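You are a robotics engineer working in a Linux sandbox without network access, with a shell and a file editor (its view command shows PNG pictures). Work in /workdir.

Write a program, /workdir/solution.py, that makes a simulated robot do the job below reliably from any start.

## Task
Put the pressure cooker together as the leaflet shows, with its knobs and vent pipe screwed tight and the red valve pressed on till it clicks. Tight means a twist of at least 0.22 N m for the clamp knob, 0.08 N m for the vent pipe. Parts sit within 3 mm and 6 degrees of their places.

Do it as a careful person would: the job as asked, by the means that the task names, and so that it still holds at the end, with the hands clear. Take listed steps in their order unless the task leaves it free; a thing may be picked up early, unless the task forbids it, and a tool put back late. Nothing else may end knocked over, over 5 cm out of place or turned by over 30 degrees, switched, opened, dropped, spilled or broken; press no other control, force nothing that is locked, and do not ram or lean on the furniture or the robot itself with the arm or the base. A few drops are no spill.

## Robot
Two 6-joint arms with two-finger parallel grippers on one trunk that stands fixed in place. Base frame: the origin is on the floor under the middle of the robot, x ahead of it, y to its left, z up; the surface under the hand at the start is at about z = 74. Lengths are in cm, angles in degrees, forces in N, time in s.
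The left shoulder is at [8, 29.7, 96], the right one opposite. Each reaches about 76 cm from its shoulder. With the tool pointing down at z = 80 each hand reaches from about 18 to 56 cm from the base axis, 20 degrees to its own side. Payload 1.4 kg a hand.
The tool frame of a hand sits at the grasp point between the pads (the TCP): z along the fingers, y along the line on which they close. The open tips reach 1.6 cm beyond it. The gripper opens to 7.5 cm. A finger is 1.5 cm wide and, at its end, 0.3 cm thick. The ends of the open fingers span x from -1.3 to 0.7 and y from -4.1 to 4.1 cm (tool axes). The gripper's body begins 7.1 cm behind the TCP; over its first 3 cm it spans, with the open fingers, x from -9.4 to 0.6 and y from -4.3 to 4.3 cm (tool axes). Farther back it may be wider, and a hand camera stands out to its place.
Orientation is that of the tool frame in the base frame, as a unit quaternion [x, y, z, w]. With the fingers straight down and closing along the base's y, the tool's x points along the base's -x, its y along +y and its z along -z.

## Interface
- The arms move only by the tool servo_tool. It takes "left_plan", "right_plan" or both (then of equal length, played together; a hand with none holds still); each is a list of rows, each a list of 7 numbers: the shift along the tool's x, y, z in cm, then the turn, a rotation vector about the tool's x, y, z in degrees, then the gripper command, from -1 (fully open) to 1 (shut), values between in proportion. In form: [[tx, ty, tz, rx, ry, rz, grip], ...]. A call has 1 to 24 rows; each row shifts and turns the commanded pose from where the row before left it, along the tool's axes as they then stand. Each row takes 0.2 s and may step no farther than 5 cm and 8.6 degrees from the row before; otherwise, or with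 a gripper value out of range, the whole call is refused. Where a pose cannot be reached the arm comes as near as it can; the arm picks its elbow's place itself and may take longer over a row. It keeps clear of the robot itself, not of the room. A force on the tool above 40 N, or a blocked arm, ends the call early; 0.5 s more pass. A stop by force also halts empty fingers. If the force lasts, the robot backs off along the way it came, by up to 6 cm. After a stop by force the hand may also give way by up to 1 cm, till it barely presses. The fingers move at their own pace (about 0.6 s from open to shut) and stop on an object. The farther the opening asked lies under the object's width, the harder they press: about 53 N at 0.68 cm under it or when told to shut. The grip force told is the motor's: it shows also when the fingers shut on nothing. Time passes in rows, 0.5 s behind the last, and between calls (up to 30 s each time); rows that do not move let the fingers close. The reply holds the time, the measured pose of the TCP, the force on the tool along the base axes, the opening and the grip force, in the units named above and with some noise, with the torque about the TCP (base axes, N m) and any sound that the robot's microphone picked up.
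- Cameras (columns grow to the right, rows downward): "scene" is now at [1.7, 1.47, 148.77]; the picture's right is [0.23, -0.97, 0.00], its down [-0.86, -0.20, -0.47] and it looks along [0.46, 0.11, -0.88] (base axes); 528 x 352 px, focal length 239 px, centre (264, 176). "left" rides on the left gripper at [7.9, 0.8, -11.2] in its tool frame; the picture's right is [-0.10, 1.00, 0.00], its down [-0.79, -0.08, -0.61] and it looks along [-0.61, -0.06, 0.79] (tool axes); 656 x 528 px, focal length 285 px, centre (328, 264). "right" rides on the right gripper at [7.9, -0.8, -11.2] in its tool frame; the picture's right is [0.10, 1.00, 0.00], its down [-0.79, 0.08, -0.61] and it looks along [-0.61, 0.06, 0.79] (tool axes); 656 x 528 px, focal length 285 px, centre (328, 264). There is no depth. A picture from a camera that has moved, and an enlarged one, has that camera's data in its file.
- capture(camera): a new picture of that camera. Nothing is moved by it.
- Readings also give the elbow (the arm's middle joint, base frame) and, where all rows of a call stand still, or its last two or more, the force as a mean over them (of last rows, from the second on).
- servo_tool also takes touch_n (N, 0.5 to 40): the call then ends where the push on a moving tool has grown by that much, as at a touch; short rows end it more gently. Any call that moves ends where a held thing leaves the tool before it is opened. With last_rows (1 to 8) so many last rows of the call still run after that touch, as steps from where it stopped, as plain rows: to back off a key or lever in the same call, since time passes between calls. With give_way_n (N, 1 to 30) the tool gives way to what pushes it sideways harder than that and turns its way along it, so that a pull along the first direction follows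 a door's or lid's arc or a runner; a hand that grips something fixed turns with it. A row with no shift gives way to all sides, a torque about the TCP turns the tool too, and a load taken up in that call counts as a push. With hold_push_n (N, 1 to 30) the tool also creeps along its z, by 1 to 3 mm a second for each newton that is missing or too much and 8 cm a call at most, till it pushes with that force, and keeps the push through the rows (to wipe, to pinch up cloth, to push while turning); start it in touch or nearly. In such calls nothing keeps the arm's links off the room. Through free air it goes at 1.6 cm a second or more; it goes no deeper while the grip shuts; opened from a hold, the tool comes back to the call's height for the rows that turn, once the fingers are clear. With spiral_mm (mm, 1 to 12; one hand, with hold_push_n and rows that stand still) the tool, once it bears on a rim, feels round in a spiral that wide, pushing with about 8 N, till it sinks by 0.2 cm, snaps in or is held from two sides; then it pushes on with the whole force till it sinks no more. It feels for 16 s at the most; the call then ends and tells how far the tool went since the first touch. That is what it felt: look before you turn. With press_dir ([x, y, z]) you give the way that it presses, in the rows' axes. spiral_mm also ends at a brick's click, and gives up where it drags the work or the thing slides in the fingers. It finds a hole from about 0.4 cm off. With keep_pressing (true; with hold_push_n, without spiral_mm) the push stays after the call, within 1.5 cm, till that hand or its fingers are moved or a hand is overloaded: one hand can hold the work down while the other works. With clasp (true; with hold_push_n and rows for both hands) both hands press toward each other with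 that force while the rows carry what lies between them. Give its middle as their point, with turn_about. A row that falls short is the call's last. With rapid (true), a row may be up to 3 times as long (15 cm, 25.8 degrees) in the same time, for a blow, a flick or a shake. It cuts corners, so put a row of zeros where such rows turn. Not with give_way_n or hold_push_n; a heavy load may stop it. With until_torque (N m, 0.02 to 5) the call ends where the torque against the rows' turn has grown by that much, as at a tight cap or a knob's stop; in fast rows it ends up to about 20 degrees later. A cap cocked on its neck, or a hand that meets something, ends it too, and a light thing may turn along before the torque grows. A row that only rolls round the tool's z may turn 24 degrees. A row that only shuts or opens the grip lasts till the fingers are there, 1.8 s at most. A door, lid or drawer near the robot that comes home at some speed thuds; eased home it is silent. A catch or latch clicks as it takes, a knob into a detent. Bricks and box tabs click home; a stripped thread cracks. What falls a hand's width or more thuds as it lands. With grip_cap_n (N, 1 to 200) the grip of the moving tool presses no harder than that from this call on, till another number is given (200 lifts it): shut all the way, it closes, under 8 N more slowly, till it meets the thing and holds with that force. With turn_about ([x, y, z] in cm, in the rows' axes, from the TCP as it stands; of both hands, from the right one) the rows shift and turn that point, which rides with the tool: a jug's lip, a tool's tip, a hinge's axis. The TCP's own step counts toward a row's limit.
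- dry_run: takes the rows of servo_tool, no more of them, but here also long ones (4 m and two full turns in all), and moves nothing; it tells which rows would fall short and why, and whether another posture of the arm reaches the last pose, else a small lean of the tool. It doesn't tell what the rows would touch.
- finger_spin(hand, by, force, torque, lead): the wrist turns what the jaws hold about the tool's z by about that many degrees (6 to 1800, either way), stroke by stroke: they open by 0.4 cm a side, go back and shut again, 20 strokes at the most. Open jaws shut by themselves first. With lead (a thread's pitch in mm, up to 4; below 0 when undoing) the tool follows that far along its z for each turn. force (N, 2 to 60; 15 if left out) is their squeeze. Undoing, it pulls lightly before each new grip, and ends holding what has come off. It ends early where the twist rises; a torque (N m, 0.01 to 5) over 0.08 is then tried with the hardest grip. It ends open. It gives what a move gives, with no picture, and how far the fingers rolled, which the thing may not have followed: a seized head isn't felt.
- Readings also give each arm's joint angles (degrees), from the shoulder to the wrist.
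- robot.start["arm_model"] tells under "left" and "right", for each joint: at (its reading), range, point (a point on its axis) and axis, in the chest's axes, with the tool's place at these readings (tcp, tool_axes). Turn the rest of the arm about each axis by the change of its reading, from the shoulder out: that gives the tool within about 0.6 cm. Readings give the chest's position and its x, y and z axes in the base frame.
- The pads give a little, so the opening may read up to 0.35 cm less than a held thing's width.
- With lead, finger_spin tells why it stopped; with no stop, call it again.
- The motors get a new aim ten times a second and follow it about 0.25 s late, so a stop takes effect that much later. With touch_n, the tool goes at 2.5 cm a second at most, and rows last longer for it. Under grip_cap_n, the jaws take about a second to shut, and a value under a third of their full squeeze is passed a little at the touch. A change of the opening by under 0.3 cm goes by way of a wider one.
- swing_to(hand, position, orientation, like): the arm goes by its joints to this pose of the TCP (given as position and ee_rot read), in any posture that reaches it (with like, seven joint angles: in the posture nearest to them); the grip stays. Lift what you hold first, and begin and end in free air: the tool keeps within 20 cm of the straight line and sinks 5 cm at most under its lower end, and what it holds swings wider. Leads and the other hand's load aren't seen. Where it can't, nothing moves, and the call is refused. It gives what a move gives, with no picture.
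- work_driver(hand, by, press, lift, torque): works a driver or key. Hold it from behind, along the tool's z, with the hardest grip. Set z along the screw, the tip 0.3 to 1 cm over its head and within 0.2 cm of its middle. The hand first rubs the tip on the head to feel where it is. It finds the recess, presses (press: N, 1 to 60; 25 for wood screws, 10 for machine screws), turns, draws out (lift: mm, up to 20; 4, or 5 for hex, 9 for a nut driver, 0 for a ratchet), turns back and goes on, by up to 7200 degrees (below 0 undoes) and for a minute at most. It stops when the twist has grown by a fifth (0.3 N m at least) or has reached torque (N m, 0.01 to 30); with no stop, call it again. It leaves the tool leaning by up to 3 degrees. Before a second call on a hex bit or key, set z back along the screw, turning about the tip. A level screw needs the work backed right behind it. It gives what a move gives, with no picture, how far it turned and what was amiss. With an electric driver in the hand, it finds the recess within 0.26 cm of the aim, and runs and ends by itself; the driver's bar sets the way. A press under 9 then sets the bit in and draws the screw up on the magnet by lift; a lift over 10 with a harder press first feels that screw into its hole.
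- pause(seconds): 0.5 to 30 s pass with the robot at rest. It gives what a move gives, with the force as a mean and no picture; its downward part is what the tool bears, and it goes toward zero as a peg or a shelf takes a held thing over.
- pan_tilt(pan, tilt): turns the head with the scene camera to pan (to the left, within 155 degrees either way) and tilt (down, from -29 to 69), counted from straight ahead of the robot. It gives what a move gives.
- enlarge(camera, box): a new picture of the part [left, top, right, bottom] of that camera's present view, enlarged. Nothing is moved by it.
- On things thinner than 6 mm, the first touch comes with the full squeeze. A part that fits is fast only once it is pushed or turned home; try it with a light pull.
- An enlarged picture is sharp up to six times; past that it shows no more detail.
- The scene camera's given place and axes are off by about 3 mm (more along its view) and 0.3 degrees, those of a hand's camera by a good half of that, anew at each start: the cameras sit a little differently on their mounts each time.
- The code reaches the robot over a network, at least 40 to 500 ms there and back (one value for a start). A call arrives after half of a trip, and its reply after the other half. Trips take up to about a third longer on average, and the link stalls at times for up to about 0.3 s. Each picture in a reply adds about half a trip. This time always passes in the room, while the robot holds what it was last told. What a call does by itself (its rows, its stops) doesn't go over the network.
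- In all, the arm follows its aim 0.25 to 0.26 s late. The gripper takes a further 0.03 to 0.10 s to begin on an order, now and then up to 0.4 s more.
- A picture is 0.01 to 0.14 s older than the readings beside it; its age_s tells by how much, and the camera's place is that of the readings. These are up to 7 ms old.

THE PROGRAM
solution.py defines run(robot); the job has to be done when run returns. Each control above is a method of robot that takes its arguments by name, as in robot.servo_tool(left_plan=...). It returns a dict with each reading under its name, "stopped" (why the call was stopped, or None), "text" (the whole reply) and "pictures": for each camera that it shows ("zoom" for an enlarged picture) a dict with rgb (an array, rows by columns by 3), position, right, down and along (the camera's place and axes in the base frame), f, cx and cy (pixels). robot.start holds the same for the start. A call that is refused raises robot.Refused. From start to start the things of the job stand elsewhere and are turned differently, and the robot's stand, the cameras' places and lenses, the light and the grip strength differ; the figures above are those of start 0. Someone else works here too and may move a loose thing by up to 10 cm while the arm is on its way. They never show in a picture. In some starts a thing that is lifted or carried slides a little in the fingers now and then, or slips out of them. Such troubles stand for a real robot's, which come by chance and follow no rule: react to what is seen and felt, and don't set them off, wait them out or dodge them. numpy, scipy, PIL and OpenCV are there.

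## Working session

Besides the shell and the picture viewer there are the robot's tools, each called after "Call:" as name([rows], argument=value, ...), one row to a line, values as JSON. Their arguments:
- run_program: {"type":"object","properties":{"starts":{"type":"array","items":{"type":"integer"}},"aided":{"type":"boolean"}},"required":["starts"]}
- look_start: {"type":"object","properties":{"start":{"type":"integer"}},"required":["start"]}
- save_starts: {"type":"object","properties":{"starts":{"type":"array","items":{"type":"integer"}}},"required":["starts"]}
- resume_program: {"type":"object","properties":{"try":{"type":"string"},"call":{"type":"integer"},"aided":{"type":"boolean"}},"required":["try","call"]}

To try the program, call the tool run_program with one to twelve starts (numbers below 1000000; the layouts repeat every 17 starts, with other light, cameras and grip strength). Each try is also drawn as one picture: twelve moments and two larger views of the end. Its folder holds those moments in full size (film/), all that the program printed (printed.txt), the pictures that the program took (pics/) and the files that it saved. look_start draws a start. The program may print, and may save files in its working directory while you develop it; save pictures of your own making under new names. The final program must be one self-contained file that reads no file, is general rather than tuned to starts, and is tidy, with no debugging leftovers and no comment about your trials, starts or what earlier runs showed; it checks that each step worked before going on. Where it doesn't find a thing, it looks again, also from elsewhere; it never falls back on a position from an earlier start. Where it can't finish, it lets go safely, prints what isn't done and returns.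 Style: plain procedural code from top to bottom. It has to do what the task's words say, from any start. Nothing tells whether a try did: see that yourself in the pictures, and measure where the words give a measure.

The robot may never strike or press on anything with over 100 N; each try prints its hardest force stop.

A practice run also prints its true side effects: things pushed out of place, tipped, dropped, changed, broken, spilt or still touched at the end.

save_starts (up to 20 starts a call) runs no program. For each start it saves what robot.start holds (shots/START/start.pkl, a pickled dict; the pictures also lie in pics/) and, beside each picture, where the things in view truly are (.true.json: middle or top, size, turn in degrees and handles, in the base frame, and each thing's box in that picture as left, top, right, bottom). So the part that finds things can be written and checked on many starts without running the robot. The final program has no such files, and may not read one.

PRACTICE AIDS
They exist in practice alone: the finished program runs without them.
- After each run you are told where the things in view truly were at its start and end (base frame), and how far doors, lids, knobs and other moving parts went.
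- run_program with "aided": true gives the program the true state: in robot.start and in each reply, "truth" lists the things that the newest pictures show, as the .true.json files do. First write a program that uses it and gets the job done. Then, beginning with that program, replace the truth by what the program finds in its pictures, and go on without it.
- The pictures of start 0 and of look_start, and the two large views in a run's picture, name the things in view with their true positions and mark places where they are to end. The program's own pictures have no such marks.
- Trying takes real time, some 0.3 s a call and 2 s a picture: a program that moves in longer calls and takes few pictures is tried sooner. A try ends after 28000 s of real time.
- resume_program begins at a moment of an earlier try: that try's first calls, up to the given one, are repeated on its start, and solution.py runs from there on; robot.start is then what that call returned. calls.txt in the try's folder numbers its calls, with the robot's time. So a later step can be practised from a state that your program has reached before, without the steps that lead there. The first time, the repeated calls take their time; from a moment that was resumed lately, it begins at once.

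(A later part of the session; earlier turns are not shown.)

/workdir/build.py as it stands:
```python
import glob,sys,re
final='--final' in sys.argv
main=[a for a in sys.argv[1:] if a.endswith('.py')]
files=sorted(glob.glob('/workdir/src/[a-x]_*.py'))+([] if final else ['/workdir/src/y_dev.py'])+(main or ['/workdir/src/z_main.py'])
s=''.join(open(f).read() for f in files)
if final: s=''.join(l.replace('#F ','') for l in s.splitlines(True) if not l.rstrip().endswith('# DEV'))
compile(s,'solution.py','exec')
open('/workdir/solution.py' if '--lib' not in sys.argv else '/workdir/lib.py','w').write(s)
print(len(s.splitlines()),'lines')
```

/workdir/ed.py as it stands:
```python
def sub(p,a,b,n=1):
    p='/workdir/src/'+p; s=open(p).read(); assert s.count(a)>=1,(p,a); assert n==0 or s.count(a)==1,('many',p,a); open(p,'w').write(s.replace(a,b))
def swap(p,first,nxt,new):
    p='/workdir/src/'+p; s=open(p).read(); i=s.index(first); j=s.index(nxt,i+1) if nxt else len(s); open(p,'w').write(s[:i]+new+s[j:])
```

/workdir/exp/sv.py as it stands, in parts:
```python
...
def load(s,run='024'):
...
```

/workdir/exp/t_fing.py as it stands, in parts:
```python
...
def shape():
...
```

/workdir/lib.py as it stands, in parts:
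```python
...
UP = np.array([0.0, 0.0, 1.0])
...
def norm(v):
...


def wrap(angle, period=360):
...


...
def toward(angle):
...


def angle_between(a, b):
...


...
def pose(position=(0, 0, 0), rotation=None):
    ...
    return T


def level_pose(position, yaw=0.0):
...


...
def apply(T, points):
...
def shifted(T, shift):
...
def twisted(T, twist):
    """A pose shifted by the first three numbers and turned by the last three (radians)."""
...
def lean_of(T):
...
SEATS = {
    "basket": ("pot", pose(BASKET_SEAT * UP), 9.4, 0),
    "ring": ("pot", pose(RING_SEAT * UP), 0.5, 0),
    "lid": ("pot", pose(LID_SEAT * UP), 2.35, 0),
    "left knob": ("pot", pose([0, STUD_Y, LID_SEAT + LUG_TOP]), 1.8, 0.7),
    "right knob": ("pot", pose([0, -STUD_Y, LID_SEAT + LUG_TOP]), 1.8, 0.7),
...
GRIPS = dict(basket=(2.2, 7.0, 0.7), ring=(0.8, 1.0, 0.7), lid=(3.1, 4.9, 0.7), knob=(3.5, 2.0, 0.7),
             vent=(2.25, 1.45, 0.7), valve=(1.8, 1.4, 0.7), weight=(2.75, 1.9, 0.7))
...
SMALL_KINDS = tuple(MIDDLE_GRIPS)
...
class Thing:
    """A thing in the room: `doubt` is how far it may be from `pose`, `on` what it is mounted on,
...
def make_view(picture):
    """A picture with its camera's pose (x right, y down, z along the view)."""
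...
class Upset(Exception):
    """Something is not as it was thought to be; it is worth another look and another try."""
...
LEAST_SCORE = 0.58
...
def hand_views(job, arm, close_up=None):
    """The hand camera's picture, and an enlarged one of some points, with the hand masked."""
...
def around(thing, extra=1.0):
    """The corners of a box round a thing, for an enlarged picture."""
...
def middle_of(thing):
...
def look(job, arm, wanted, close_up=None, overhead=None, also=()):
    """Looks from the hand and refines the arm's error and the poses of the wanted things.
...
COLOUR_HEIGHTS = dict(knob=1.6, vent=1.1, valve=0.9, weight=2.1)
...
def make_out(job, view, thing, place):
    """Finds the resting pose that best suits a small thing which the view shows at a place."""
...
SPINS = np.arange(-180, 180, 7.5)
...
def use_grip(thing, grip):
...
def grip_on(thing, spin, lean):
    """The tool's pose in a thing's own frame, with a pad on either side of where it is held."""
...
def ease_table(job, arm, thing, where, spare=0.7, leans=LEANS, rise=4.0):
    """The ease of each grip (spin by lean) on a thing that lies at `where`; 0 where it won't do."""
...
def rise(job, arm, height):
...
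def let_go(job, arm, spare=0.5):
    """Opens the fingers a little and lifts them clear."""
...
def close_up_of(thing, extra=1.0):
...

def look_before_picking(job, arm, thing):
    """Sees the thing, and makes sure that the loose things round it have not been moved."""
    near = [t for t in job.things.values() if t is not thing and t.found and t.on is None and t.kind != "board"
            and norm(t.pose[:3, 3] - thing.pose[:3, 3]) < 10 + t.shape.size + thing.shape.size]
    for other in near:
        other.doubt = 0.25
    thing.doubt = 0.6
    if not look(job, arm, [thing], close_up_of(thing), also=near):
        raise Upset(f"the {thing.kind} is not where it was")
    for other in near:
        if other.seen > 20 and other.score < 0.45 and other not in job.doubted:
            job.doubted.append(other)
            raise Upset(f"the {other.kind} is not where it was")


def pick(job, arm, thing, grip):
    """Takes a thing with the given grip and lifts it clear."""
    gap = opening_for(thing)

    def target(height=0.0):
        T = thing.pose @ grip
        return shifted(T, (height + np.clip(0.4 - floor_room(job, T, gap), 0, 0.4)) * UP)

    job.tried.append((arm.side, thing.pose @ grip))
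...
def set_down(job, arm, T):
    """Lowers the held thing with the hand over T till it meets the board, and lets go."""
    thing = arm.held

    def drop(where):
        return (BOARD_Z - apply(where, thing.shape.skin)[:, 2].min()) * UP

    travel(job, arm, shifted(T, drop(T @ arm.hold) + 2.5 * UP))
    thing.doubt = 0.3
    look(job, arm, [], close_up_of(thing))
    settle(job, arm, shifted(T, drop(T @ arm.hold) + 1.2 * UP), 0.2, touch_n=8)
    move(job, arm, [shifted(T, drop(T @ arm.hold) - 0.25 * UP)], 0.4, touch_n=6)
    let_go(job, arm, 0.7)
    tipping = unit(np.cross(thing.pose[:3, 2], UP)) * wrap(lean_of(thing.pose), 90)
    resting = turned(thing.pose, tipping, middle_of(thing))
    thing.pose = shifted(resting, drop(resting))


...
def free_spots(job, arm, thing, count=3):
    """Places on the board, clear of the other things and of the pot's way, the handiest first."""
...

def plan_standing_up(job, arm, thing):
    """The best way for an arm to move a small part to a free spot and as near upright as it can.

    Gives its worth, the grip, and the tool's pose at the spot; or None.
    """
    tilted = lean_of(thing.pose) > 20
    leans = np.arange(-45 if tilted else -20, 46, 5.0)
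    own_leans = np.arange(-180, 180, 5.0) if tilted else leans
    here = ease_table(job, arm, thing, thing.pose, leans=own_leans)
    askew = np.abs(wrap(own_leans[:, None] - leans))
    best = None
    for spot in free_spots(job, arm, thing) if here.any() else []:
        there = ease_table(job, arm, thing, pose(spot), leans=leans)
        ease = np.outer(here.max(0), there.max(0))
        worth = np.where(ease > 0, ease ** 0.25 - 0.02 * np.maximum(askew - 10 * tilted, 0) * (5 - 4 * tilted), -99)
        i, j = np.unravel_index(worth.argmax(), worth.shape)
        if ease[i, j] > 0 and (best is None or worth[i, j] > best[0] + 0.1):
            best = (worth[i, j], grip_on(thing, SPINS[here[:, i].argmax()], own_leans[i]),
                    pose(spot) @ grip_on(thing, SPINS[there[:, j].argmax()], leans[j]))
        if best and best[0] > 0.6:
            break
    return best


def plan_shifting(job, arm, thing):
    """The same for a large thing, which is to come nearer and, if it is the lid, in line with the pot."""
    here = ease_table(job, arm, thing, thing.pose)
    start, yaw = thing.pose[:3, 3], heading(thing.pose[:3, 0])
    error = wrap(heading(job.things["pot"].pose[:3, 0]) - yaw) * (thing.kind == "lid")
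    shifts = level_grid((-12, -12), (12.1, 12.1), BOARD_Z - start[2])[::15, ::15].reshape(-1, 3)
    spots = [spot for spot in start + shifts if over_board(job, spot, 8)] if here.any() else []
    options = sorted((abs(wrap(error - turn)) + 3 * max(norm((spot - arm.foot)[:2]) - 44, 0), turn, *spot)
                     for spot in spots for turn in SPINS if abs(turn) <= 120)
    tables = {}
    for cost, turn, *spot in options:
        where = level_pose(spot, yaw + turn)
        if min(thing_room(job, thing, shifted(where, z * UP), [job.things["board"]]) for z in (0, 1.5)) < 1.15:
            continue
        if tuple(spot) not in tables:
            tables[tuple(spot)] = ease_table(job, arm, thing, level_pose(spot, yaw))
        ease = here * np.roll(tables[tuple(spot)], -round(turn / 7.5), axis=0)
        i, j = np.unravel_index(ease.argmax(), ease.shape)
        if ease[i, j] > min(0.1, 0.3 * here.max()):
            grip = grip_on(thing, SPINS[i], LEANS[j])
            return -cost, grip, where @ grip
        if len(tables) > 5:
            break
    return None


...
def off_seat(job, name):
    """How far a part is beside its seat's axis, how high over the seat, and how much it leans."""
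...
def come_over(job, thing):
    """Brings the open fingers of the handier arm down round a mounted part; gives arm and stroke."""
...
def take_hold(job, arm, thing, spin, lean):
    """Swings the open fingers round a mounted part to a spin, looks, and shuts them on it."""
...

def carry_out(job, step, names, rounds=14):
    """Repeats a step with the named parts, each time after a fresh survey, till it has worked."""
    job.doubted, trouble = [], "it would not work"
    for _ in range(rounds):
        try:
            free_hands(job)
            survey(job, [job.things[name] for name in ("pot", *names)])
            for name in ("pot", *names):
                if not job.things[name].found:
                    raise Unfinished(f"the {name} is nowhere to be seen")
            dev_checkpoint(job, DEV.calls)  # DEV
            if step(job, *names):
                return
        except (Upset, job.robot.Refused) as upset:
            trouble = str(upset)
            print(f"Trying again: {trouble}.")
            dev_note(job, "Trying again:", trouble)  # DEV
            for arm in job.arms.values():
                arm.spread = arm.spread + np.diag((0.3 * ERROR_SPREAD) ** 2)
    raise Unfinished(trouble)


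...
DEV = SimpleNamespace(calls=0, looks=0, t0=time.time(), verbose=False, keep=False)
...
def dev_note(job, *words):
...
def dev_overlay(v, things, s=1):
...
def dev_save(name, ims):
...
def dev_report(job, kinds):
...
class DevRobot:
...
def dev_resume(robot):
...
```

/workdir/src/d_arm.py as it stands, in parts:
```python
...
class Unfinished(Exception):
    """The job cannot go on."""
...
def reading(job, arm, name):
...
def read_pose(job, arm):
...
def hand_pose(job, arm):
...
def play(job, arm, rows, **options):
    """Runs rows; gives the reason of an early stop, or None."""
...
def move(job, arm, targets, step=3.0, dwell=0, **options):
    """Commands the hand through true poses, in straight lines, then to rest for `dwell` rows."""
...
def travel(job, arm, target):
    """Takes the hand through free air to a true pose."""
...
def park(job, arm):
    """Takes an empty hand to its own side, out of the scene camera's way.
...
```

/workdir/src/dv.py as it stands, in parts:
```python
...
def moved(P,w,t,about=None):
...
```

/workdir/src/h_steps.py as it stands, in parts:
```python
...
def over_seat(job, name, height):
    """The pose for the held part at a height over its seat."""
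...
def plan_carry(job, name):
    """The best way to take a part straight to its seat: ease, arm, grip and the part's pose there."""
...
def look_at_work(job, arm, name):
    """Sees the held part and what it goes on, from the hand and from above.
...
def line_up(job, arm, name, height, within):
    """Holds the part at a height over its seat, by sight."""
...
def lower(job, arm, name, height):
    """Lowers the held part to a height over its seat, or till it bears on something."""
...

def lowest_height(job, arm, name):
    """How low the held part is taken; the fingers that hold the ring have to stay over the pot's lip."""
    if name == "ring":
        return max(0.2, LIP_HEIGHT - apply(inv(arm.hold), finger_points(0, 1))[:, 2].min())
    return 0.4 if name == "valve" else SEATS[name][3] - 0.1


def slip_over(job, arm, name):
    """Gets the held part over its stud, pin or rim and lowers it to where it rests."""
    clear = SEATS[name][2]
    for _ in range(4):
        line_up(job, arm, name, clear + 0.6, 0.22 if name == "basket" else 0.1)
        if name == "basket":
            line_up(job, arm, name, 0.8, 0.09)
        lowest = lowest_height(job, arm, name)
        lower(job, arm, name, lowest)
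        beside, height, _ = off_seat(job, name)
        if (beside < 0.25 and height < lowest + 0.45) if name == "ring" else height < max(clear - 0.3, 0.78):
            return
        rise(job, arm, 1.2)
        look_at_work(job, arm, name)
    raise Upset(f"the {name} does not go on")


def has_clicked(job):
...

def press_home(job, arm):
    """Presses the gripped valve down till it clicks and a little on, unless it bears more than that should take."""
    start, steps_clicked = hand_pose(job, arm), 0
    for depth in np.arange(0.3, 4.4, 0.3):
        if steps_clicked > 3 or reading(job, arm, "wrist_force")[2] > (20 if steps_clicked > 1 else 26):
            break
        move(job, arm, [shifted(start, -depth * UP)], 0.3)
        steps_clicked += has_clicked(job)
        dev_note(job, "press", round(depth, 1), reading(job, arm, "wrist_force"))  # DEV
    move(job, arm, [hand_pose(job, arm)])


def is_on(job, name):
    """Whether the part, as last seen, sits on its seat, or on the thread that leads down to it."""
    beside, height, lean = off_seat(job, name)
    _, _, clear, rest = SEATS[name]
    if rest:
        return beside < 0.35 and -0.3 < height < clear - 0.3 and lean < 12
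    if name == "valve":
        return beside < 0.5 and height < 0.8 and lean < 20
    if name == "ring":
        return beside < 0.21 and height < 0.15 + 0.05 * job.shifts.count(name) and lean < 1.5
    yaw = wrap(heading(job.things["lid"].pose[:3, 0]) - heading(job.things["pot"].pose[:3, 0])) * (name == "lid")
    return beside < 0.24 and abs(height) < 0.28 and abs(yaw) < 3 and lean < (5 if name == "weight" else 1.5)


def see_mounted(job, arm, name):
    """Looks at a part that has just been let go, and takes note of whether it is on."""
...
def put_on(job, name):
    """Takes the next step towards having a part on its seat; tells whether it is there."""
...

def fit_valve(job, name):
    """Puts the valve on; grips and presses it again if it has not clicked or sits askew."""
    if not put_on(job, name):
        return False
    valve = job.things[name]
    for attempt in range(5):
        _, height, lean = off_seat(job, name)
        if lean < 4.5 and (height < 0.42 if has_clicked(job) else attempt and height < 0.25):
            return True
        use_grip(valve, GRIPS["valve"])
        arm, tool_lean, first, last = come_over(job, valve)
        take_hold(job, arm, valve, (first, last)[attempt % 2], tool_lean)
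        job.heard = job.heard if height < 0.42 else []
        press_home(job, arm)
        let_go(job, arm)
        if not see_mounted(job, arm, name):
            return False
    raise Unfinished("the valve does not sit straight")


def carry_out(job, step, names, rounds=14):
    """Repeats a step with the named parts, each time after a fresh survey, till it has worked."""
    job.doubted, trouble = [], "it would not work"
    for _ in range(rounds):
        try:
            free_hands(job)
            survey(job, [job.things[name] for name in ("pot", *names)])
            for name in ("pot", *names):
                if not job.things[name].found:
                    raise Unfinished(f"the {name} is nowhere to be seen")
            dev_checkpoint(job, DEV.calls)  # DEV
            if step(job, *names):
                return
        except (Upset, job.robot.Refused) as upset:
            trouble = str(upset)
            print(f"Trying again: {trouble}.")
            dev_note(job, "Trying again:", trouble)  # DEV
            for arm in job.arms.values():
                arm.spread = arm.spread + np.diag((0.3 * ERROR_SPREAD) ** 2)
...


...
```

```bash
cd /workdir; sed -n '/DONE left knob tried again/,/DONE vent pipe put on/p' runs/035_start687/log.txt | grep -v "resync\|travel\|CHECK\|look OK" | cut -c1-170 | head -90
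```

```text
[679 1132s] DONE left knob tried again
[685 1140s] SURVEY board:60.0,-7.6,75.2 pot:52.3,3.3,75.3y-7 vent pipe:49.2,32.4,75.2 valve:43.4,34.7,75.2 weight:41.0,-18.3,74.0
[685 1140s] plan vent pipe left 0.87 0.11 lean 35.0 yaw 0 to -22 best there 0.11
[703 1164s] picked vent gap 2.2
[705 1164s] hold [-0.58  0.18  1.72] lean 35.0
[709 1170s] line_up vent pipe 1.7000000000000002 miss [ 0.12 -0.29  1.22] [-0.01  0.38  0.  ]
[716 1176s] line_up vent pipe 1.7000000000000002 miss [ 0.26  0.03 -0.28] [ 0.45 -0.22  0.  ]
[723 1182s] line_up vent pipe 1.7000000000000002 miss [ 0.04  0.1  -0.28] [0.42 0.05 0.  ]
[724 1185s] call 4 [56.78  2.94 90.03] F [-0.9  0.4 -1. ] T [-0.02 -0.02 -0.01] gap 2.2 stopped in row 4 (left hand): the force on the tool changed by as much as w 
[725 1186s] call 3 [56.77  3.   90.07] F [-2.6  1.4 -1.1] T [-0.01  0.02 -0.02] gap 2.2 stopped in row 3 (left hand): the force on the tool changed by as much as w 
[725 1186s] lowered vent pipe [0.38 1.17 1.28] [-2.6  1.4 -1.1]
[729 1187s] line_up vent pipe 1.7000000000000002 miss [ 0.35 -0.04  0.14] [ 0.05 -1.25  0.  ]
[736 1193s] line_up vent pipe 1.7000000000000002 miss [ 0.01  0.01 -0.37] [ 0.3   0.34 -0.  ]
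[743 1199s] line_up vent pipe 1.7000000000000002 miss [ 0.13  0.01 -0.29] [0.4  0.04 0.  ]
[750 1205s] line_up vent pipe 1.7000000000000002 miss [ 0.06 -0.05 -0.14] [-0.01  0.08 -0.  ]
[751 1209s] call 4 [56.7   2.89 90.1 ] F [-2.4  0.9 -1.4] T [0.02 0.01 0.02] gap 2.2 stopped in row 4 (left hand): the force on the tool changed by as much as w 
[752 1210s] call 3 [56.7   2.87 90.01] F [-2.6  1.1 -0.3] T [0.   0.01 0.01] gap 2.2 stopped in row 3 (left hand): the force on the tool changed by as much as w 
[752 1210s] lowered vent pipe [0.36 1.1  1.08] [-2.6  1.1 -0.3]
[756 1211s] line_up vent pipe 1.7000000000000002 miss [ 0.3  -0.14 -0.14] [-0.45 -0.8   0.  ]
[763 1217s] line_up vent pipe 1.7000000000000002 miss [ 0.08 -0.03 -0.08] [ 0.04 -0.12  0.  ]
[764 1221s] call 4 [56.67  2.95 90.15] F [ 1.1 -0.7  2.8] T [ 0.03  0.   -0.03] gap 2.2 stopped in row 4 (left hand): the force on the tool changed by as much as w 
[765 1223s] call 4 [56.66  2.95 90.11] F [-1.3  1.1 -0.1] T [0.02 0.04 0.01] gap 2.2 stopped in row 4 (left hand): the force on the tool changed by as much as w 
[765 1223s] lowered vent pipe [0.27 1.19 0.98] [-1.3  1.1 -0.1]
[769 1224s] line_up vent pipe 1.7000000000000002 miss [ 0.04  0.02 -0.05] [ 0.01 -0.25  0.  ]
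[776 1229s] line_up vent pipe 1.7000000000000002 miss [ 0.23  0.01 -0.1 ] [ 0.3  -0.36  0.  ]
[783 1235s] line_up vent pipe 1.7000000000000002 miss [-0.01  0.08 -0.28] [0.38 0.18 0.  ]
[784 1239s] call 4 [56.68  2.99 90.07] F [-1.6  1.  -1.3] T [-0.03  0.03  0.01] gap 2.2 stopped in row 4 (left hand): the force on the tool changed by as much as w 
[785 1240s] call 3 [56.72  2.99 90.06] F [-1.7  1.   0.3] T [ 0.   -0.01 -0.01] gap 2.2 stopped in row 2 (left hand): the force on the tool changed by as much as w 
[785 1240s] lowered vent pipe [0.31 1.11 0.6 ] [-1.7  1.   0.3]
[789 1241s] Trying again: the vent pipe does not go on
[798 1257s] SURVEY board:60.0,-7.6,75.2 pot:52.3,3.5,75.3y-8 vent pipe:49.1,32.5,75.2 valve:43.0,34.6,75.3 weight:41.0,-18.3,74.0
[798 1257s] plan vent pipe left 0.86 0.11 lean 35.0 yaw 7 to -23 best there 0.11
[816 1281s] picked vent gap 0.61
[816 1281s] Trying again: the vent has slipped
[819 1284s] call 7 [48.74 32.41 79.53] F [1.  0.6 0.1] T [-0.01 -0.05  0.01] gap 0.55 stopped in row 2 (left hand): the force on the tool changed by as much as w 
[826 1290s] cand [ 53.84 -55.61] vent -7 0.32/52 tilt 86 margin -6
[827 1290s] cand [49.24 32.59] vent 21 0.85/53 tilt 1 margin 13
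[827 1290s] SURVEY board:60.0,-7.6,75.2 pot:52.2,3.7,75.3y-7 vent pipe:49.3,32.6,75.2 valve:43.3,34.6,75.3 weight:41.0,-18.3,74.0
[827 1290s] plan vent pipe left 0.82 0.11 lean 35.0 yaw -23 to -22 best there 0.11
[841 1315s] picked vent gap 2.26
[843 1315s] hold [-0.33  0.14  1.7 ] lean 34.4
[847 1320s] line_up vent pipe 1.7000000000000002 miss [-0.33  0.41  0.5 ] [1.06 1.77 0.  ]
[854 1328s] line_up vent pipe 1.7000000000000002 miss [ 0.06  0.23 -0.28] [0.63 0.36 0.  ]
[861 1335s] line_up vent pipe 1.7000000000000002 miss [ 0.3  -0.05  0.18] [-0.03 -0.63  0.  ]
[868 1341s] line_up vent pipe 1.7000000000000002 miss [ 0.21 -0.05 -0.15] [ 0.15 -0.17  0.  ]
[875 1347s] line_up vent pipe 1.7000000000000002 miss [ 0.14 -0.04 -0.15] [ 0.34 -0.09  0.  ]
[882 1353s] line_up vent pipe 1.7000000000000002 miss [ 0.02  0.01 -0.25] [0.43 0.02 0.  ]
[883 1357s] call 4 [56.4   2.98 90.08] F [-2.2  1.6 -0.2] T [ 0.01  0.   -0.01] gap 2.23 stopped in row 4 (left hand): the force on the tool changed by as much as w 
[884 1358s] call 3 [56.4   3.   90.07] F [-1.6  0.8 -1.2] T [-0.01  0.03 -0.02] gap 2.23 stopped in row 2 (left hand): the force on the tool changed by as much as w 
[884 1358s] lowered vent pipe [0.03 1.08 0.29] [-1.6  0.8 -1.2]
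[888 1359s] line_up vent pipe 1.7000000000000002 miss [ 0.27 -0.12  0.48] [-0.17 -0.61  0.  ]
[895 1364s] line_up vent pipe 1.7000000000000002 miss [ 0.18 -0.07 -0.29] [-0.   0.1 -0. ]
[902 1370s] line_up vent pipe 1.7000000000000002 miss [ 0.04  0.07 -0.24] [0.22 0.02 0.  ]
[903 1374s] call 4 [56.42  3.01 90.17] F [-1.5  0.4 -1. ] T [0.01 0.   0.  ] gap 2.23 stopped in row 4 (left hand): the force on the tool changed by as much as w 
[904 1375s] call 3 [56.41  3.13 90.11] F [-1.7  1.1 -0.1] T [-0.01  0.01  0.04] gap 2.23 stopped in row 2 (left hand): the force on the tool changed by as much as w 
[904 1375s] lowered vent pipe [0.09 1.12 0.12] [-1.7  1.1 -0.1]
[908 1376s] line_up vent pipe 1.7000000000000002 miss [ 0.21 -0.02  0.64] [-0.35 -0.54  0.  ]
[915 1382s] line_up vent pipe 1.7000000000000002 miss [ 0.28  0.12 -0.23] [ 0.43 -0.22  0.  ]
[922 1388s] line_up vent pipe 1.7000000000000002 miss [ 0.12  0.05 -0.35] [0.36 0.1  0.  ]
[929 1394s] line_up vent pipe 1.7000000000000002 miss [-0.05  0.1  -0.4 ] [0.31 0.16 0.  ]
[936 1400s] line_up vent pipe 1.7000000000000002 miss [ 0.16 -0.02  0.05] [ 0.12 -0.16  0.  ]
[943 1405s] line_up vent pipe 1.7000000000000002 miss [ 0.01  0.1  -0.57] [0.75 0.23 0.  ]
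[951 1414s] call 4 [56.34  3.07 89.96] F [1.4 0.2 3.1] T [0.04 0.04 0.03] gap 2.23 stopped in row 4 (left hand): the force on the tool changed by as much as w 
[952 1416s] call 3 [56.33  3.1  89.74] F [-2.   1.8 -1.5] T [0.02 0.   0.01] gap 2.23 stopped in row 3 (left hand): the force on the tool changed by as much as w 
[952 1416s] lowered vent pipe [0.14 0.75 0.59] [-2.   1.8 -1.5]
[957 1418s] mounted vent pipe True [0.05 0.39 2.88] True
[957 1418s] DONE vent pipe put on
```

```bash
cd /workdir
python3 - <<'E'
from ed import *
swap('h_steps.py','def press_home','def is_on','''def press_home(job, arm):
    """Presses the gripped valve down to one step past its click, unless it bears more than that should take."""
    start = hand_pose(job, arm)
    for depth in np.arange(0.3, 3.8, 0.3):
        clicked = has_clicked(job)
        if reading(job, arm, "wrist_force")[2] > 26:
            break
        move(job, arm, [shifted(start, -depth * UP)], 0.3)
        dev_note(job, "press", round(depth, 1), reading(job, arm, "wrist_force"))  # DEV
        if clicked:
            break
    move(job, arm, [hand_pose(job, arm)])


''')
swap('h_steps.py','def fit_valve','def carry_out','''def fit_valve(job, name):
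    """Puts the valve on; grips it again to press it if it is not home, or to set it straight."""
    if not put_on(job, name):
        return False
    valve = job.things[name]
    for attempt in range(6):
        _, height, lean = off_seat(job, name)
        home = height < 0.28 + 0.02 * attempt and (has_clicked(job) or attempt > 0)
        if home and lean < 4 + 0.4 * attempt:
            return True
        use_grip(valve, GRIPS["valve"])
        arm, tool_lean, first, last = come_over(job, valve)
        take_hold(job, arm, valve, (first, last)[attempt % 2], tool_lean)
        job.heard = job.heard if height < 0.42 else []
        if not home:
            press_home(job, arm)
        let_go(job, arm)
        if not see_mounted(job, arm, name):
            return False
    raise Unfinished("the valve does not sit straight")


''')
sub('h_steps.py','''def lowest_height(''','''def feel_for_hole(job, arm):
    """Circles the held part, which bears on a stud's top, under a light push till it slips over."""
    down = [float(c) for c in -hand_pose(job, arm)[2, :3]]
    play(job, arm, [[0, 0, 0, 0, 0, 0, arm.grip]], hold_push_n=4, spiral_mm=4, press_dir=down)
    arm.aim = pose(twisted(read_pose(job, arm), arm.droop)[:3, 3], arm.aim[:3, :3])
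    dev_note(job, "felt", job.now["text"].split("chest position")[0].split("elbow")[-1][20:400].replace("\\n", " | "))  # DEV


def lowest_height(''')
sub('h_steps.py','''        lower(job, arm, name, lowest)
        beside''','''        lower(job, arm, name, lowest)
        if arm.held.kind in SMALL_KINDS and off_seat(job, name)[1] > max(clear - 0.3, 0.78):
            feel_for_hole(job, arm)
        beside''')
E
cat > exp/w2.py <<'E'


def run(robot):
    robot = DevRobot(robot)
    job = dev_resume(robot)
    name = "vent pipe"
    thing, (base, _, clear, rest) = job.things[name], SEATS[name]
    use_grip(thing, GRIPS[thing.kind])
    ease, arm, grip, seated = plan_carry(job, name)
    pick(job, arm, thing, grip)
    travel(job, arm, shifted(seated, (clear + 1.6) * UP) @ inv(arm.hold))
    look_at_work(job, arm, name)
    rs = np.random.RandomState(1)
    def truth(what):
        job.now = {**job.now, **robot.capture(camera=arm.side)}
        T = {o['name'].split()[-1]: o for o in job.now['truth']}
        print(what, np.array(off_seat(job, name)), reading(job, arm, 'wrist_force'), 'true', [(k, T[k]['centre'], T[k]['tilt'], T[k]['yaw']) for k in ('pipe', 'lid') if k in T], 't', job.now['time_s'])
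    for k, (r, a) in enumerate([(0, 0), (0, 0), (.25, 0), (.25, 90), (.25, 180), (.25, 270), (.4, 45), (.4, 225)]):
        line_up(job, arm, name, clear + 0.6, 0.1)
        off = r * toward(a)
        move(job, arm, [shifted(over_seat(job, name, clear + 0.6), off) @ inv(arm.hold)], 0.4)
        move(job, arm, [shifted(over_seat(job, name, 0.23), off) @ inv(arm.hold)], 0.4, touch_n=8)
        truth(f'{k} {r} {a} lowered')
        if off_seat(job, name)[1] > 0.8:
            feel_for_hole(job, arm)
            print('   ', [l for l in job.now['text'].splitlines() if not l.startswith(('left_', 'right_', 'time_s', 'chest', 'head pan', 'left joints', 'right joints'))])
            truth('    felt')
        rise(job, arm, 1.5)
        look_at_work(job, arm, name)
        print('    after rise', np.array(off_seat(job, name)), 'hold', inv(arm.hold)[:3, 3])
    slip_over(job, arm, name); let_go(job, arm); thing.pose = over_seat(job, name, rest); print(see_mounted(job, arm, name))
    park(job, arm)
E
python3 build.py exp/w2.py; echo /workdir/runs/035_start687/cp_685.pkl > resume.txt; ls runs/035_start687/cp_685.pkl; sed -n 684,688p runs/035_start687/calls.txt
```

```text
2215 lines
runs/035_start687/cp_685.pkl
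684 1140.1 s enlarge
685 1140.4 s enlarge
686 1144.9 s servo_tool
687 1148.8 s servo_tool
688 1149.0 s capture
```

Call:
resume_program(try="035_start687", call=685, aided=true)

```text
start 687: the program crashed; ended at 1270 s after 129 calls; force stops 0; side effects: cooker vent is still touched; picture: runs/036_start687/film.png
truly, at the start (base frame, cm): pressure cooker pot middle [62.1, -5.5, 81.5], turned -90.0 degrees; steamer basket middle [47.7, -27.5, 79.1], turned -137.0 degrees; sealing ring middle [67.6, -39.5, 76.4], turned -90.0 degrees; pressure cooker lid middle [66.6, 23.0, 77.9], turned -90.0 degrees; pressure weight middle [41.1, -18.2, 75.4], turned -125.0 degrees; clamp knob middle [46.6, 16.8, 76.5], turned -85.0 degrees; clamp knob middle [53.1, 37.7, 75.5], turned -142.0 degrees; vent pipe middle [50.4, 10.3, 77.2], turned -158.0 degrees; safety valve middle [43.6, 34.7, 76.1], turned 90.0 degrees; draining board middle [60.1, -7.5, 75.0], turned -90.0 degrees
truly, at the end (base frame, cm): pressure cooker pot middle [49.3, 5.8, 82.8], turned -81.0 degrees; sealing ring middle [48.5, 5.9, 86.4], turned -29.0 degrees; pressure cooker lid middle [48.2, 5.9, 88.9], turned -81.0 degrees; pressure weight middle [41.1, -18.2, 75.4], turned -125.0 degrees; clamp knob middle [46.5, 16.2, 88.0], turned -92.0 degrees; clamp knob middle [49.8, -4.3, 89.0], turned -9.0 degrees; vent pipe middle [52.1, 6.7, 91.6], turned -171.0 degrees; draining board middle [60.1, -7.5, 75.0], turned -90.0 degrees; cooker leaflet middle [91.4, -6.6, 87.3], turned -90.0 degrees
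0 0 0 lowered [0.18 1.08 0.57] [-2.9  1.2 -0.4] true [('pipe', [57.0, 3.0, 90.3], 1, -169.0), ('lid', [52.5, 3.6, 87.6], 0, -98.0)] t 1201.7
    ['the left tool went since the first touch: [-0.09, 0.01, -0.64]', 'stopped in row 1 (left hand): it sank and bears again, or is held from two sides; the commanded pose is now the measured one']
    felt [0.22 0.4  0.98] [-2.2  1.1 -0.1] true [('pipe', [56.9, 3.0, 89.6], 0, -170.0), ('lid', [52.5, 3.6, 87.6], 0, -98.0)] t 1207.5
    after rise [0.11 1.06 0.14] hold [-0.31  0.09  1.79]
1 0 0 lowered [0.14 1.19 0.18] [-2.8  1.8 -1.2] true [('pipe', [57.1, 3.0, 90.5], 1, -170.0), ('lid', [52.5, 3.7, 87.6], 0, -97.0)] t 1224.5
    ['the left tool went since the first touch: [-0.36, 0.18, -0.79]', 'stopped in row 1 (left hand): it sank and bears again, or is held from two sides; the commanded pose is now the measured one']
    felt [0.25 0.34 1.87] [-0.3 -0.1  0.2] true [('pipe', [56.8, 3.2, 89.6], 0, -170.0), ('lid', [52.4, 3.7, 87.6], 0, -97.0)] t 1232.5
    after rise [0.2  0.45 0.68] hold [-0.31  0.09  1.81]
2 0.25 0 lowered [0.44 0.75 2.63] [-0.3  1.7 -8.7] true [('pipe', [53.5, 5.8, 91.4], 10, -171.0), ('lid', [49.5, 5.4, 88.8], 10, -86.0)] t 1260.4
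Traceback (most recent call last):
  File "solution.py", line 2212, in run
    look_at_work(job, arm, name)
    ~~~~~~~~~~~~^^^^^^^^^^^^^^^^
  File "solution.py", line 1834, in look_at_work
    raise Upset(f"the {name} or the pot is not where it should be")
<run_path>.Upset: the vent pipe or the pot is not where it should be
```

```bash
cd /workdir; python3 - <<'E'
from ed import *
sub('h_steps.py','''    arm.aim = pose(twisted(read_pose(job, arm), arm.droop)[:3, 3], arm.aim[:3, :3])
    dev_note(job, "felt", job.now["text"].split("chest position")[0].split("elbow")[-1][20:400].replace("\\n", " | "))  # DEV
''','''    dev_note(job, "felt", arm.held.kind, job.now["stopped"])  # DEV
''')
swap('f_hand.py','def look_before_picking','def pick','''def see_afresh(job, arm, thing):
    """Makes out from the hand which way up a small thing lies; tells whether that is as it was thought."""
    was = thing.pose
    _, view = hand_views(job, arm, around(thing, 2.5))
    make_out(job, view, thing, apply(was, COLOUR_HEIGHTS[thing.kind] * UP))
    thing.found = thing.score > LEAST_SCORE
    dev_note(job, "afresh", thing.kind, f"{thing.score:.2f}/{thing.seen}", "tilt", round(lean_of(was)), "->", round(lean_of(thing.pose)), "margin", round(thing.rival), middle_of(thing)); dev_report(job, [thing.kind]); dev_save("afresh", [dev_overlay(view, [thing])[::-1, ::-1]])  # DEV
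    return thing.found and angle_between(was[:3, 2], thing.pose[:3, 2]) < 20


def look_before_picking(job, arm, thing):
    """Sees the thing, and makes sure that the loose things round it have not been moved."""
    near = [t for t in job.things.values() if t is not thing and t.found and t.on is None and t.kind != "board"
            and norm(t.pose[:3, 3] - thing.pose[:3, 3]) < 10 + t.shape.size + thing.shape.size]
    for other in near:
        other.doubt = 0.25
    thing.doubt = 0.6
    seen = look(job, arm, [thing], close_up_of(thing), also=near)
    if thing.kind in SMALL_KINDS and thing.score < LEAST_SCORE + 0.06:
        seen = see_afresh(job, arm, thing) and seen
    if not seen:
        raise Upset(f"the {thing.kind} is not where it was")
    for other in near:
        if other.seen > 20 and other.score < 0.45 and other not in job.doubted:
            job.doubted.append(other)
            raise Upset(f"the {other.kind} is not where it was")


''')
sub('f_hand.py','''    thing.pose = shifted(resting, drop(resting))
''','''    thing.pose, tilt = shifted(resting, drop(resting)), lean_of(thing.pose)
    if thing.kind in SMALL_KINDS and tilt > 20:
        see_afresh(job, arm, thing)
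''')
swap('f_hand.py','def plan_standing_up','def plan_shifting','''def plan_standing_up(job, arm, thing):
    """The best way for an arm to move a small part to a free spot and as near upright as it can.

    One that is left lying is laid so that a leaning hand can take it from its top end next.
    Gives the plan's worth, the grip, and the tool's pose at the spot; or None.
    """
    tilted = lean_of(thing.pose) > 20
    leans = np.arange(-45 if tilted else -20, 46, 5.0)
    own_leans = np.arange(-180, 180, 5.0) if tilted else leans
    here = ease_table(job, arm, thing, thing.pose, leans=own_leans)
    tilt = wrap(own_leans[:, None] - leans)
    loss = 0.02 * np.maximum(np.abs(tilt) - 10 * tilted, 0) * (5 - 4 * tilted)
    best = None
    for spot in free_spots(job, arm, thing) if here.any() else []:
        ease = here.max(0)[:, None] * ease_table(job, arm, thing, pose(spot), leans=leans)[:, None, :]
        onward = np.max([ease_table(job, a, thing, pose(spot), leans=[40]) for a in job.arms.values()], axis=0)
        onward = np.where(tilt < 0, onward[:, None], np.roll(onward, len(SPINS) // 2)[:, None])
        worth = np.where(ease > 0, ease ** 0.25 - loss - (np.abs(tilt) > 35) * (1 - onward ** 0.25), -99)
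        k, i, j = np.unravel_index(worth.argmax(), worth.shape)
        if ease[k, i, j] > 0 and (best is None or worth[k, i, j] > best[0] + 0.1):
            best = (worth[k, i, j], grip_on(thing, SPINS[here[:, i].argmax()], own_leans[i]),
                    pose(spot) @ grip_on(thing, SPINS[k], leans[j]))
        if best and best[0] > 0.6:
            break
    return best


''')
sub('h_steps.py','rounds=14','rounds=20')
E
python3 build.py --lib; python3 build.py; sed -n '/^def make_view/,/^def project/p' src/c_vision.py; cat > /tmp/t.py <<'E'
import sys,json; sys.path.insert(0,'/workdir')
import lib; from lib import *
d='/workdir/runs/035_start691/pics/'
job=SimpleNamespace(things={'board':Thing('board',level_pose([46,6,75.2]))})
ims=[]
for n in (227,274,288,328,357,384,396,408,197,200):
    p=json.load(open(d+f'{n}_zoom.json')); p['rgb']=cv2.imread(d+f'{n}_zoom.png')[...,::-1].copy()
    v=make_view(p); v.fine=True
    ray=v.pose[:3,:3]@np.r_[(v.size/2-v.centre)/v.f,1]; z=76.6 if n>200 else 75.4
    place=v.pose[:3,3]+ray*(z-v.pose[2,3])/ray[2]
    t=Thing('knob',pose()); t0=time.time(); m=make_out(job,v,t,place)
    print(n,place,f'{t.score:.2f}/{t.seen}',round(lean_of(t.pose)),round(t.rival),round(time.time()-t0,1))
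    ims.append(cv2.resize(dev_overlay(v,[t])[::-1,::-1],None,fx=.5,fy=.5,interpolation=cv2.INTER_AREA))
cv2.imwrite('/tmp/m.png',np.vstack([np.hstack(ims[:5]),np.hstack(ims[5:])])[...,::-1])
E
python3 /tmp/t.py
```

```text
2230 lines
2230 lines
def make_view(picture):
    """A picture with its camera's pose (x right, y down, z along the view)."""
    axes = np.array([picture["right"], picture["down"], picture["along"]], float).T
    rgb = np.ascontiguousarray(picture["rgb"])
    return SimpleNamespace(
        rgb=rgb, pose=pose(picture["position"], Rotation.from_matrix(axes).as_matrix()),
        f=float(picture["f"]), centre=np.array([picture["cx"], picture["cy"]], float),
        size=np.array(rgb.shape[1::-1]), hidden=np.zeros(rgb.shape[:2], np.uint8), fine=False,
        smooth=cv2.GaussianBlur(rgb.astype(np.float32) + 12, (0, 0), 0.8))


def project(view, points):
227 [33.73 -4.73 76.6 ] 0.67/239 176 12 1.1
274 [34.24 -6.02 76.6 ] 0.49/217 88 2 1.1
288 [34.23 -6.04 76.6 ] 0.55/192 3 4 1.2
328 [34.65 -5.31 76.6 ] 0.80/230 177 31 1.1
357 [33.18 -2.73 76.6 ] 0.80/211 89 27 1.0
384 [32.68 -3.16 76.6 ] 0.80/186 44 64 1.0
396 [32.83 -3.43 76.6 ] 0.77/182 41 43 1.0
408 [32.69 -3.19 76.6 ] 0.80/185 44 45 1.1
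197 [33.62 57.55 75.4 ] 0.70/318 178 23 1.2
200 [33.57 57.47 75.4 ] 0.75/312 178 38 1.2
```

View /tmp/m.png

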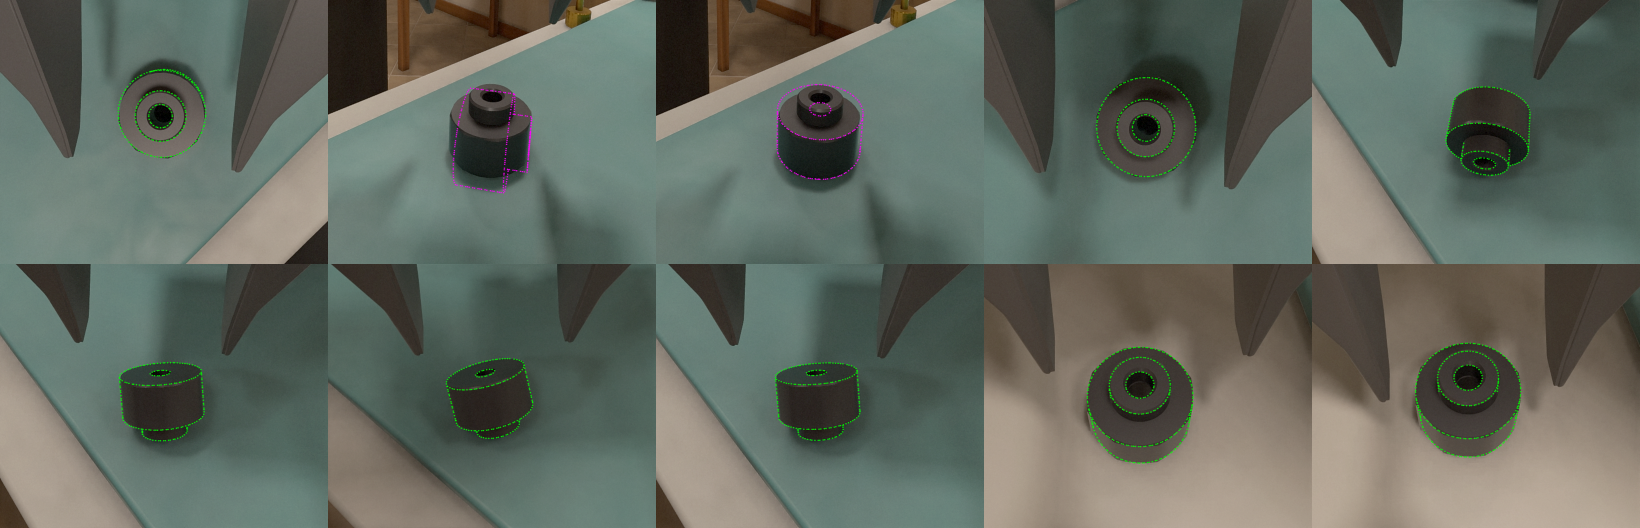

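```bash
cd /workdir && cat exp/t_plan.py && wc -l src/*.py && cat build.py
```

```text
"""Kinematic mock: runs the planning logic of the whole job on a layout with perfect sensing."""
import sys,json,pickle,time; sys.path.insert(0,'/workdir')
import lib; from lib import *
class Refused(Exception): pass
class Mock:
    Refused=Refused
    def __init__(s,start): s.start=start; s.now=dict(start); s.job=None; s.calls=0
    def servo_tool(s,**k):
        s.calls+=1
        side='left' if 'left_plan' in k else 'right'; arm=s.job.arms[side]; T=arm.aim; stop=None
        for r in k[side+'_plan']:
            assert norm(r[:3])<=5 and norm(r[3:6])<=8.6,r
            T=T@pose(r[:3],rot(r[3:6]))
            sl=joints_for(arm,T)[1]
            if sl<-0.05: print('   !! out of reach',side,T[:3,3],round(sl,2),joints_for(arm,T)[0])
        g=(1-r[6])/2*7.5
        if r[6]>.99:
            p=apply(T,PAD); near=min((t for t in s.job.things.values() if t.kind not in('board','pot')),key=lambda t: abs(norm(apply(t.pose,t.grip_height*UP)-p)-RING_RADIUS*(t.kind=='ring')))
            g=arm.held.width if arm.held else near.width if distance_to(near,p[None])[0]<2 else 0
        if 'until_torque' in k:
            t=min((t for t in s.job.things.values() if t.on and t.kind in('knob','vent')),key=lambda t:norm(t.pose[:3,3]-T[:3,3]))
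            if t.wound>(6 if t.kind=='knob' else 3)*360-100: stop='torque'; t.pose=lib.over_seat(s.job,[n for n,x in s.job.things.items() if x is t][0],0)
        s.now={**s.now,side+'_position':T[:3,3],side+'_ee_rot':Rotation.from_matrix(T[:3,:3]).as_quat(),side+'_finger_gap':g,'text':'heard: snap','stopped':stop,'time_s':s.now['time_s']+0.5+.2*len(k[side+'_plan']),side+'_wrist_torque':[0,0,.5]}
        return s.now
def things_of(n):
    L=json.load(open(f'/workdir/shots/{n}/pics/000_scene.true.json')); L=L if isinstance(L,list) else L['things']
    for c in('left','right'):
        M=json.load(open(f'/workdir/shots/{n}/pics/000_{c}.true.json')); M=M if isinstance(M,list) else M['things']
        L+=[o for o in M if not any(o['centre']==p['centre'] for p in L)]
    th={}; rs=np.random.RandomState(n+int(os.environ.get('SEED',0)))
    for o in L:
        kind={'pipe':'vent'}.get(o['name'].split()[-1],o['name'].split()[-1])
        if kind not in SHAPES: continue
        name={'vent':'vent pipe','knob':'right knob' if 'left knob' in th else 'left knob'}.get(kind,kind)
        t=Thing(kind,level_pose([*o['centre'][:2],BOARD_Z if kind=='board' else o['foot_top_z'][0]],(o['yaw']+90)*(kind in('pot','lid')))); t.found=True
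        if o['tilt']>3:
            R=rot(o['tilt']*toward(rs.uniform(0,360))); t.pose=pose(np.array(o['centre'])-R@t.shape.middle,R)
        th[name]=t
    if 'board' not in th: th['board']=Thing('board',shifted(th['pot'].pose,[-2,-2,0]))
    return {k:th[k] for k in ['board',*PARTS] if k in th}
quiet=('travel','line_up','lowered','creep','stroke','press','hold','picked','mounted','DONE','pot','===')
def note(job,*w):
    if w[0]=='travel' and w[-1]>0.5: print('   !! travel',*w[1:])
    elif not str(w[0]).startswith(quiet) or 'V' in os.environ: print('  ',*w)
lib.dev_note=note; lib.dev_call=lambda *a:None; lib.dev_report=lambda *a:None; lib.dev_screw=lambda *a:None; lib.dev_checkpoint=lambda *a:None; lib.dev_final=lambda *a:None
lib.look=lambda job,arm,*a,**k: True
def survey(job,needed):
    for arm in job.arms.values(): lib.park(job,arm)
lib.survey=survey
lib.camera_mount=lambda p,tool: inv(tool)@make_view(p).pose
oldd=lib.draw_pot
def draw_pot(job):
    p=job.things['pot'].pose[:3,3].copy(); oldd(job); print('   drawn',p,'->',job.things['pot'].pose[:3,3])
lib.draw_pot=draw_pot
for n in map(int,sys.argv[1:]):
    print('LAYOUT',n); t0=time.time()
    m=Mock(pickle.load(open(f'/workdir/shots/{n}/start.pkl','rb')))
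    def gb(job): m.job=job; job.things=things_of(n)
    lib.get_bearings=gb
    lib.run(m); print('   calls',m.calls,'cpu',round(time.time()-t0),'robot s',round(m.now['time_s']))
   105 src/a_geom.py
   167 src/b_models.py
   218 src/c_vision.py
   298 src/d_arm.py
    87 src/dv.py
   170 src/e_look.py
   308 src/e_search.py
    42 src/exp_base.py
   312 src/f_hand.py
   124 src/g_screw.py
   389 src/h_steps.py
    36 src/kin0.py
    28 src/models_dev.py
   109 src/y_dev.py
    30 src/z_main.py
  2423 total
import glob,sys,re
final='--final' in sys.argv
main=[a for a in sys.argv[1:] if a.endswith('.py')]
files=sorted(glob.glob('/workdir/src/[a-x]_*.py'))+([] if final else ['/workdir/src/y_dev.py'])+(main or ['/workdir/src/z_main.py'])
s=''.join(open(f).read() for f in files)
if final: s=''.join(l.replace('#F ','') for l in s.splitlines(True) if not l.rstrip().endswith('# DEV'))
compile(s,'solution.py','exec')
open('/workdir/solution.py' if '--lib' not in sys.argv else '/workdir/lib.py','w').write(s)
print(len(s.splitlines()),'lines')
```

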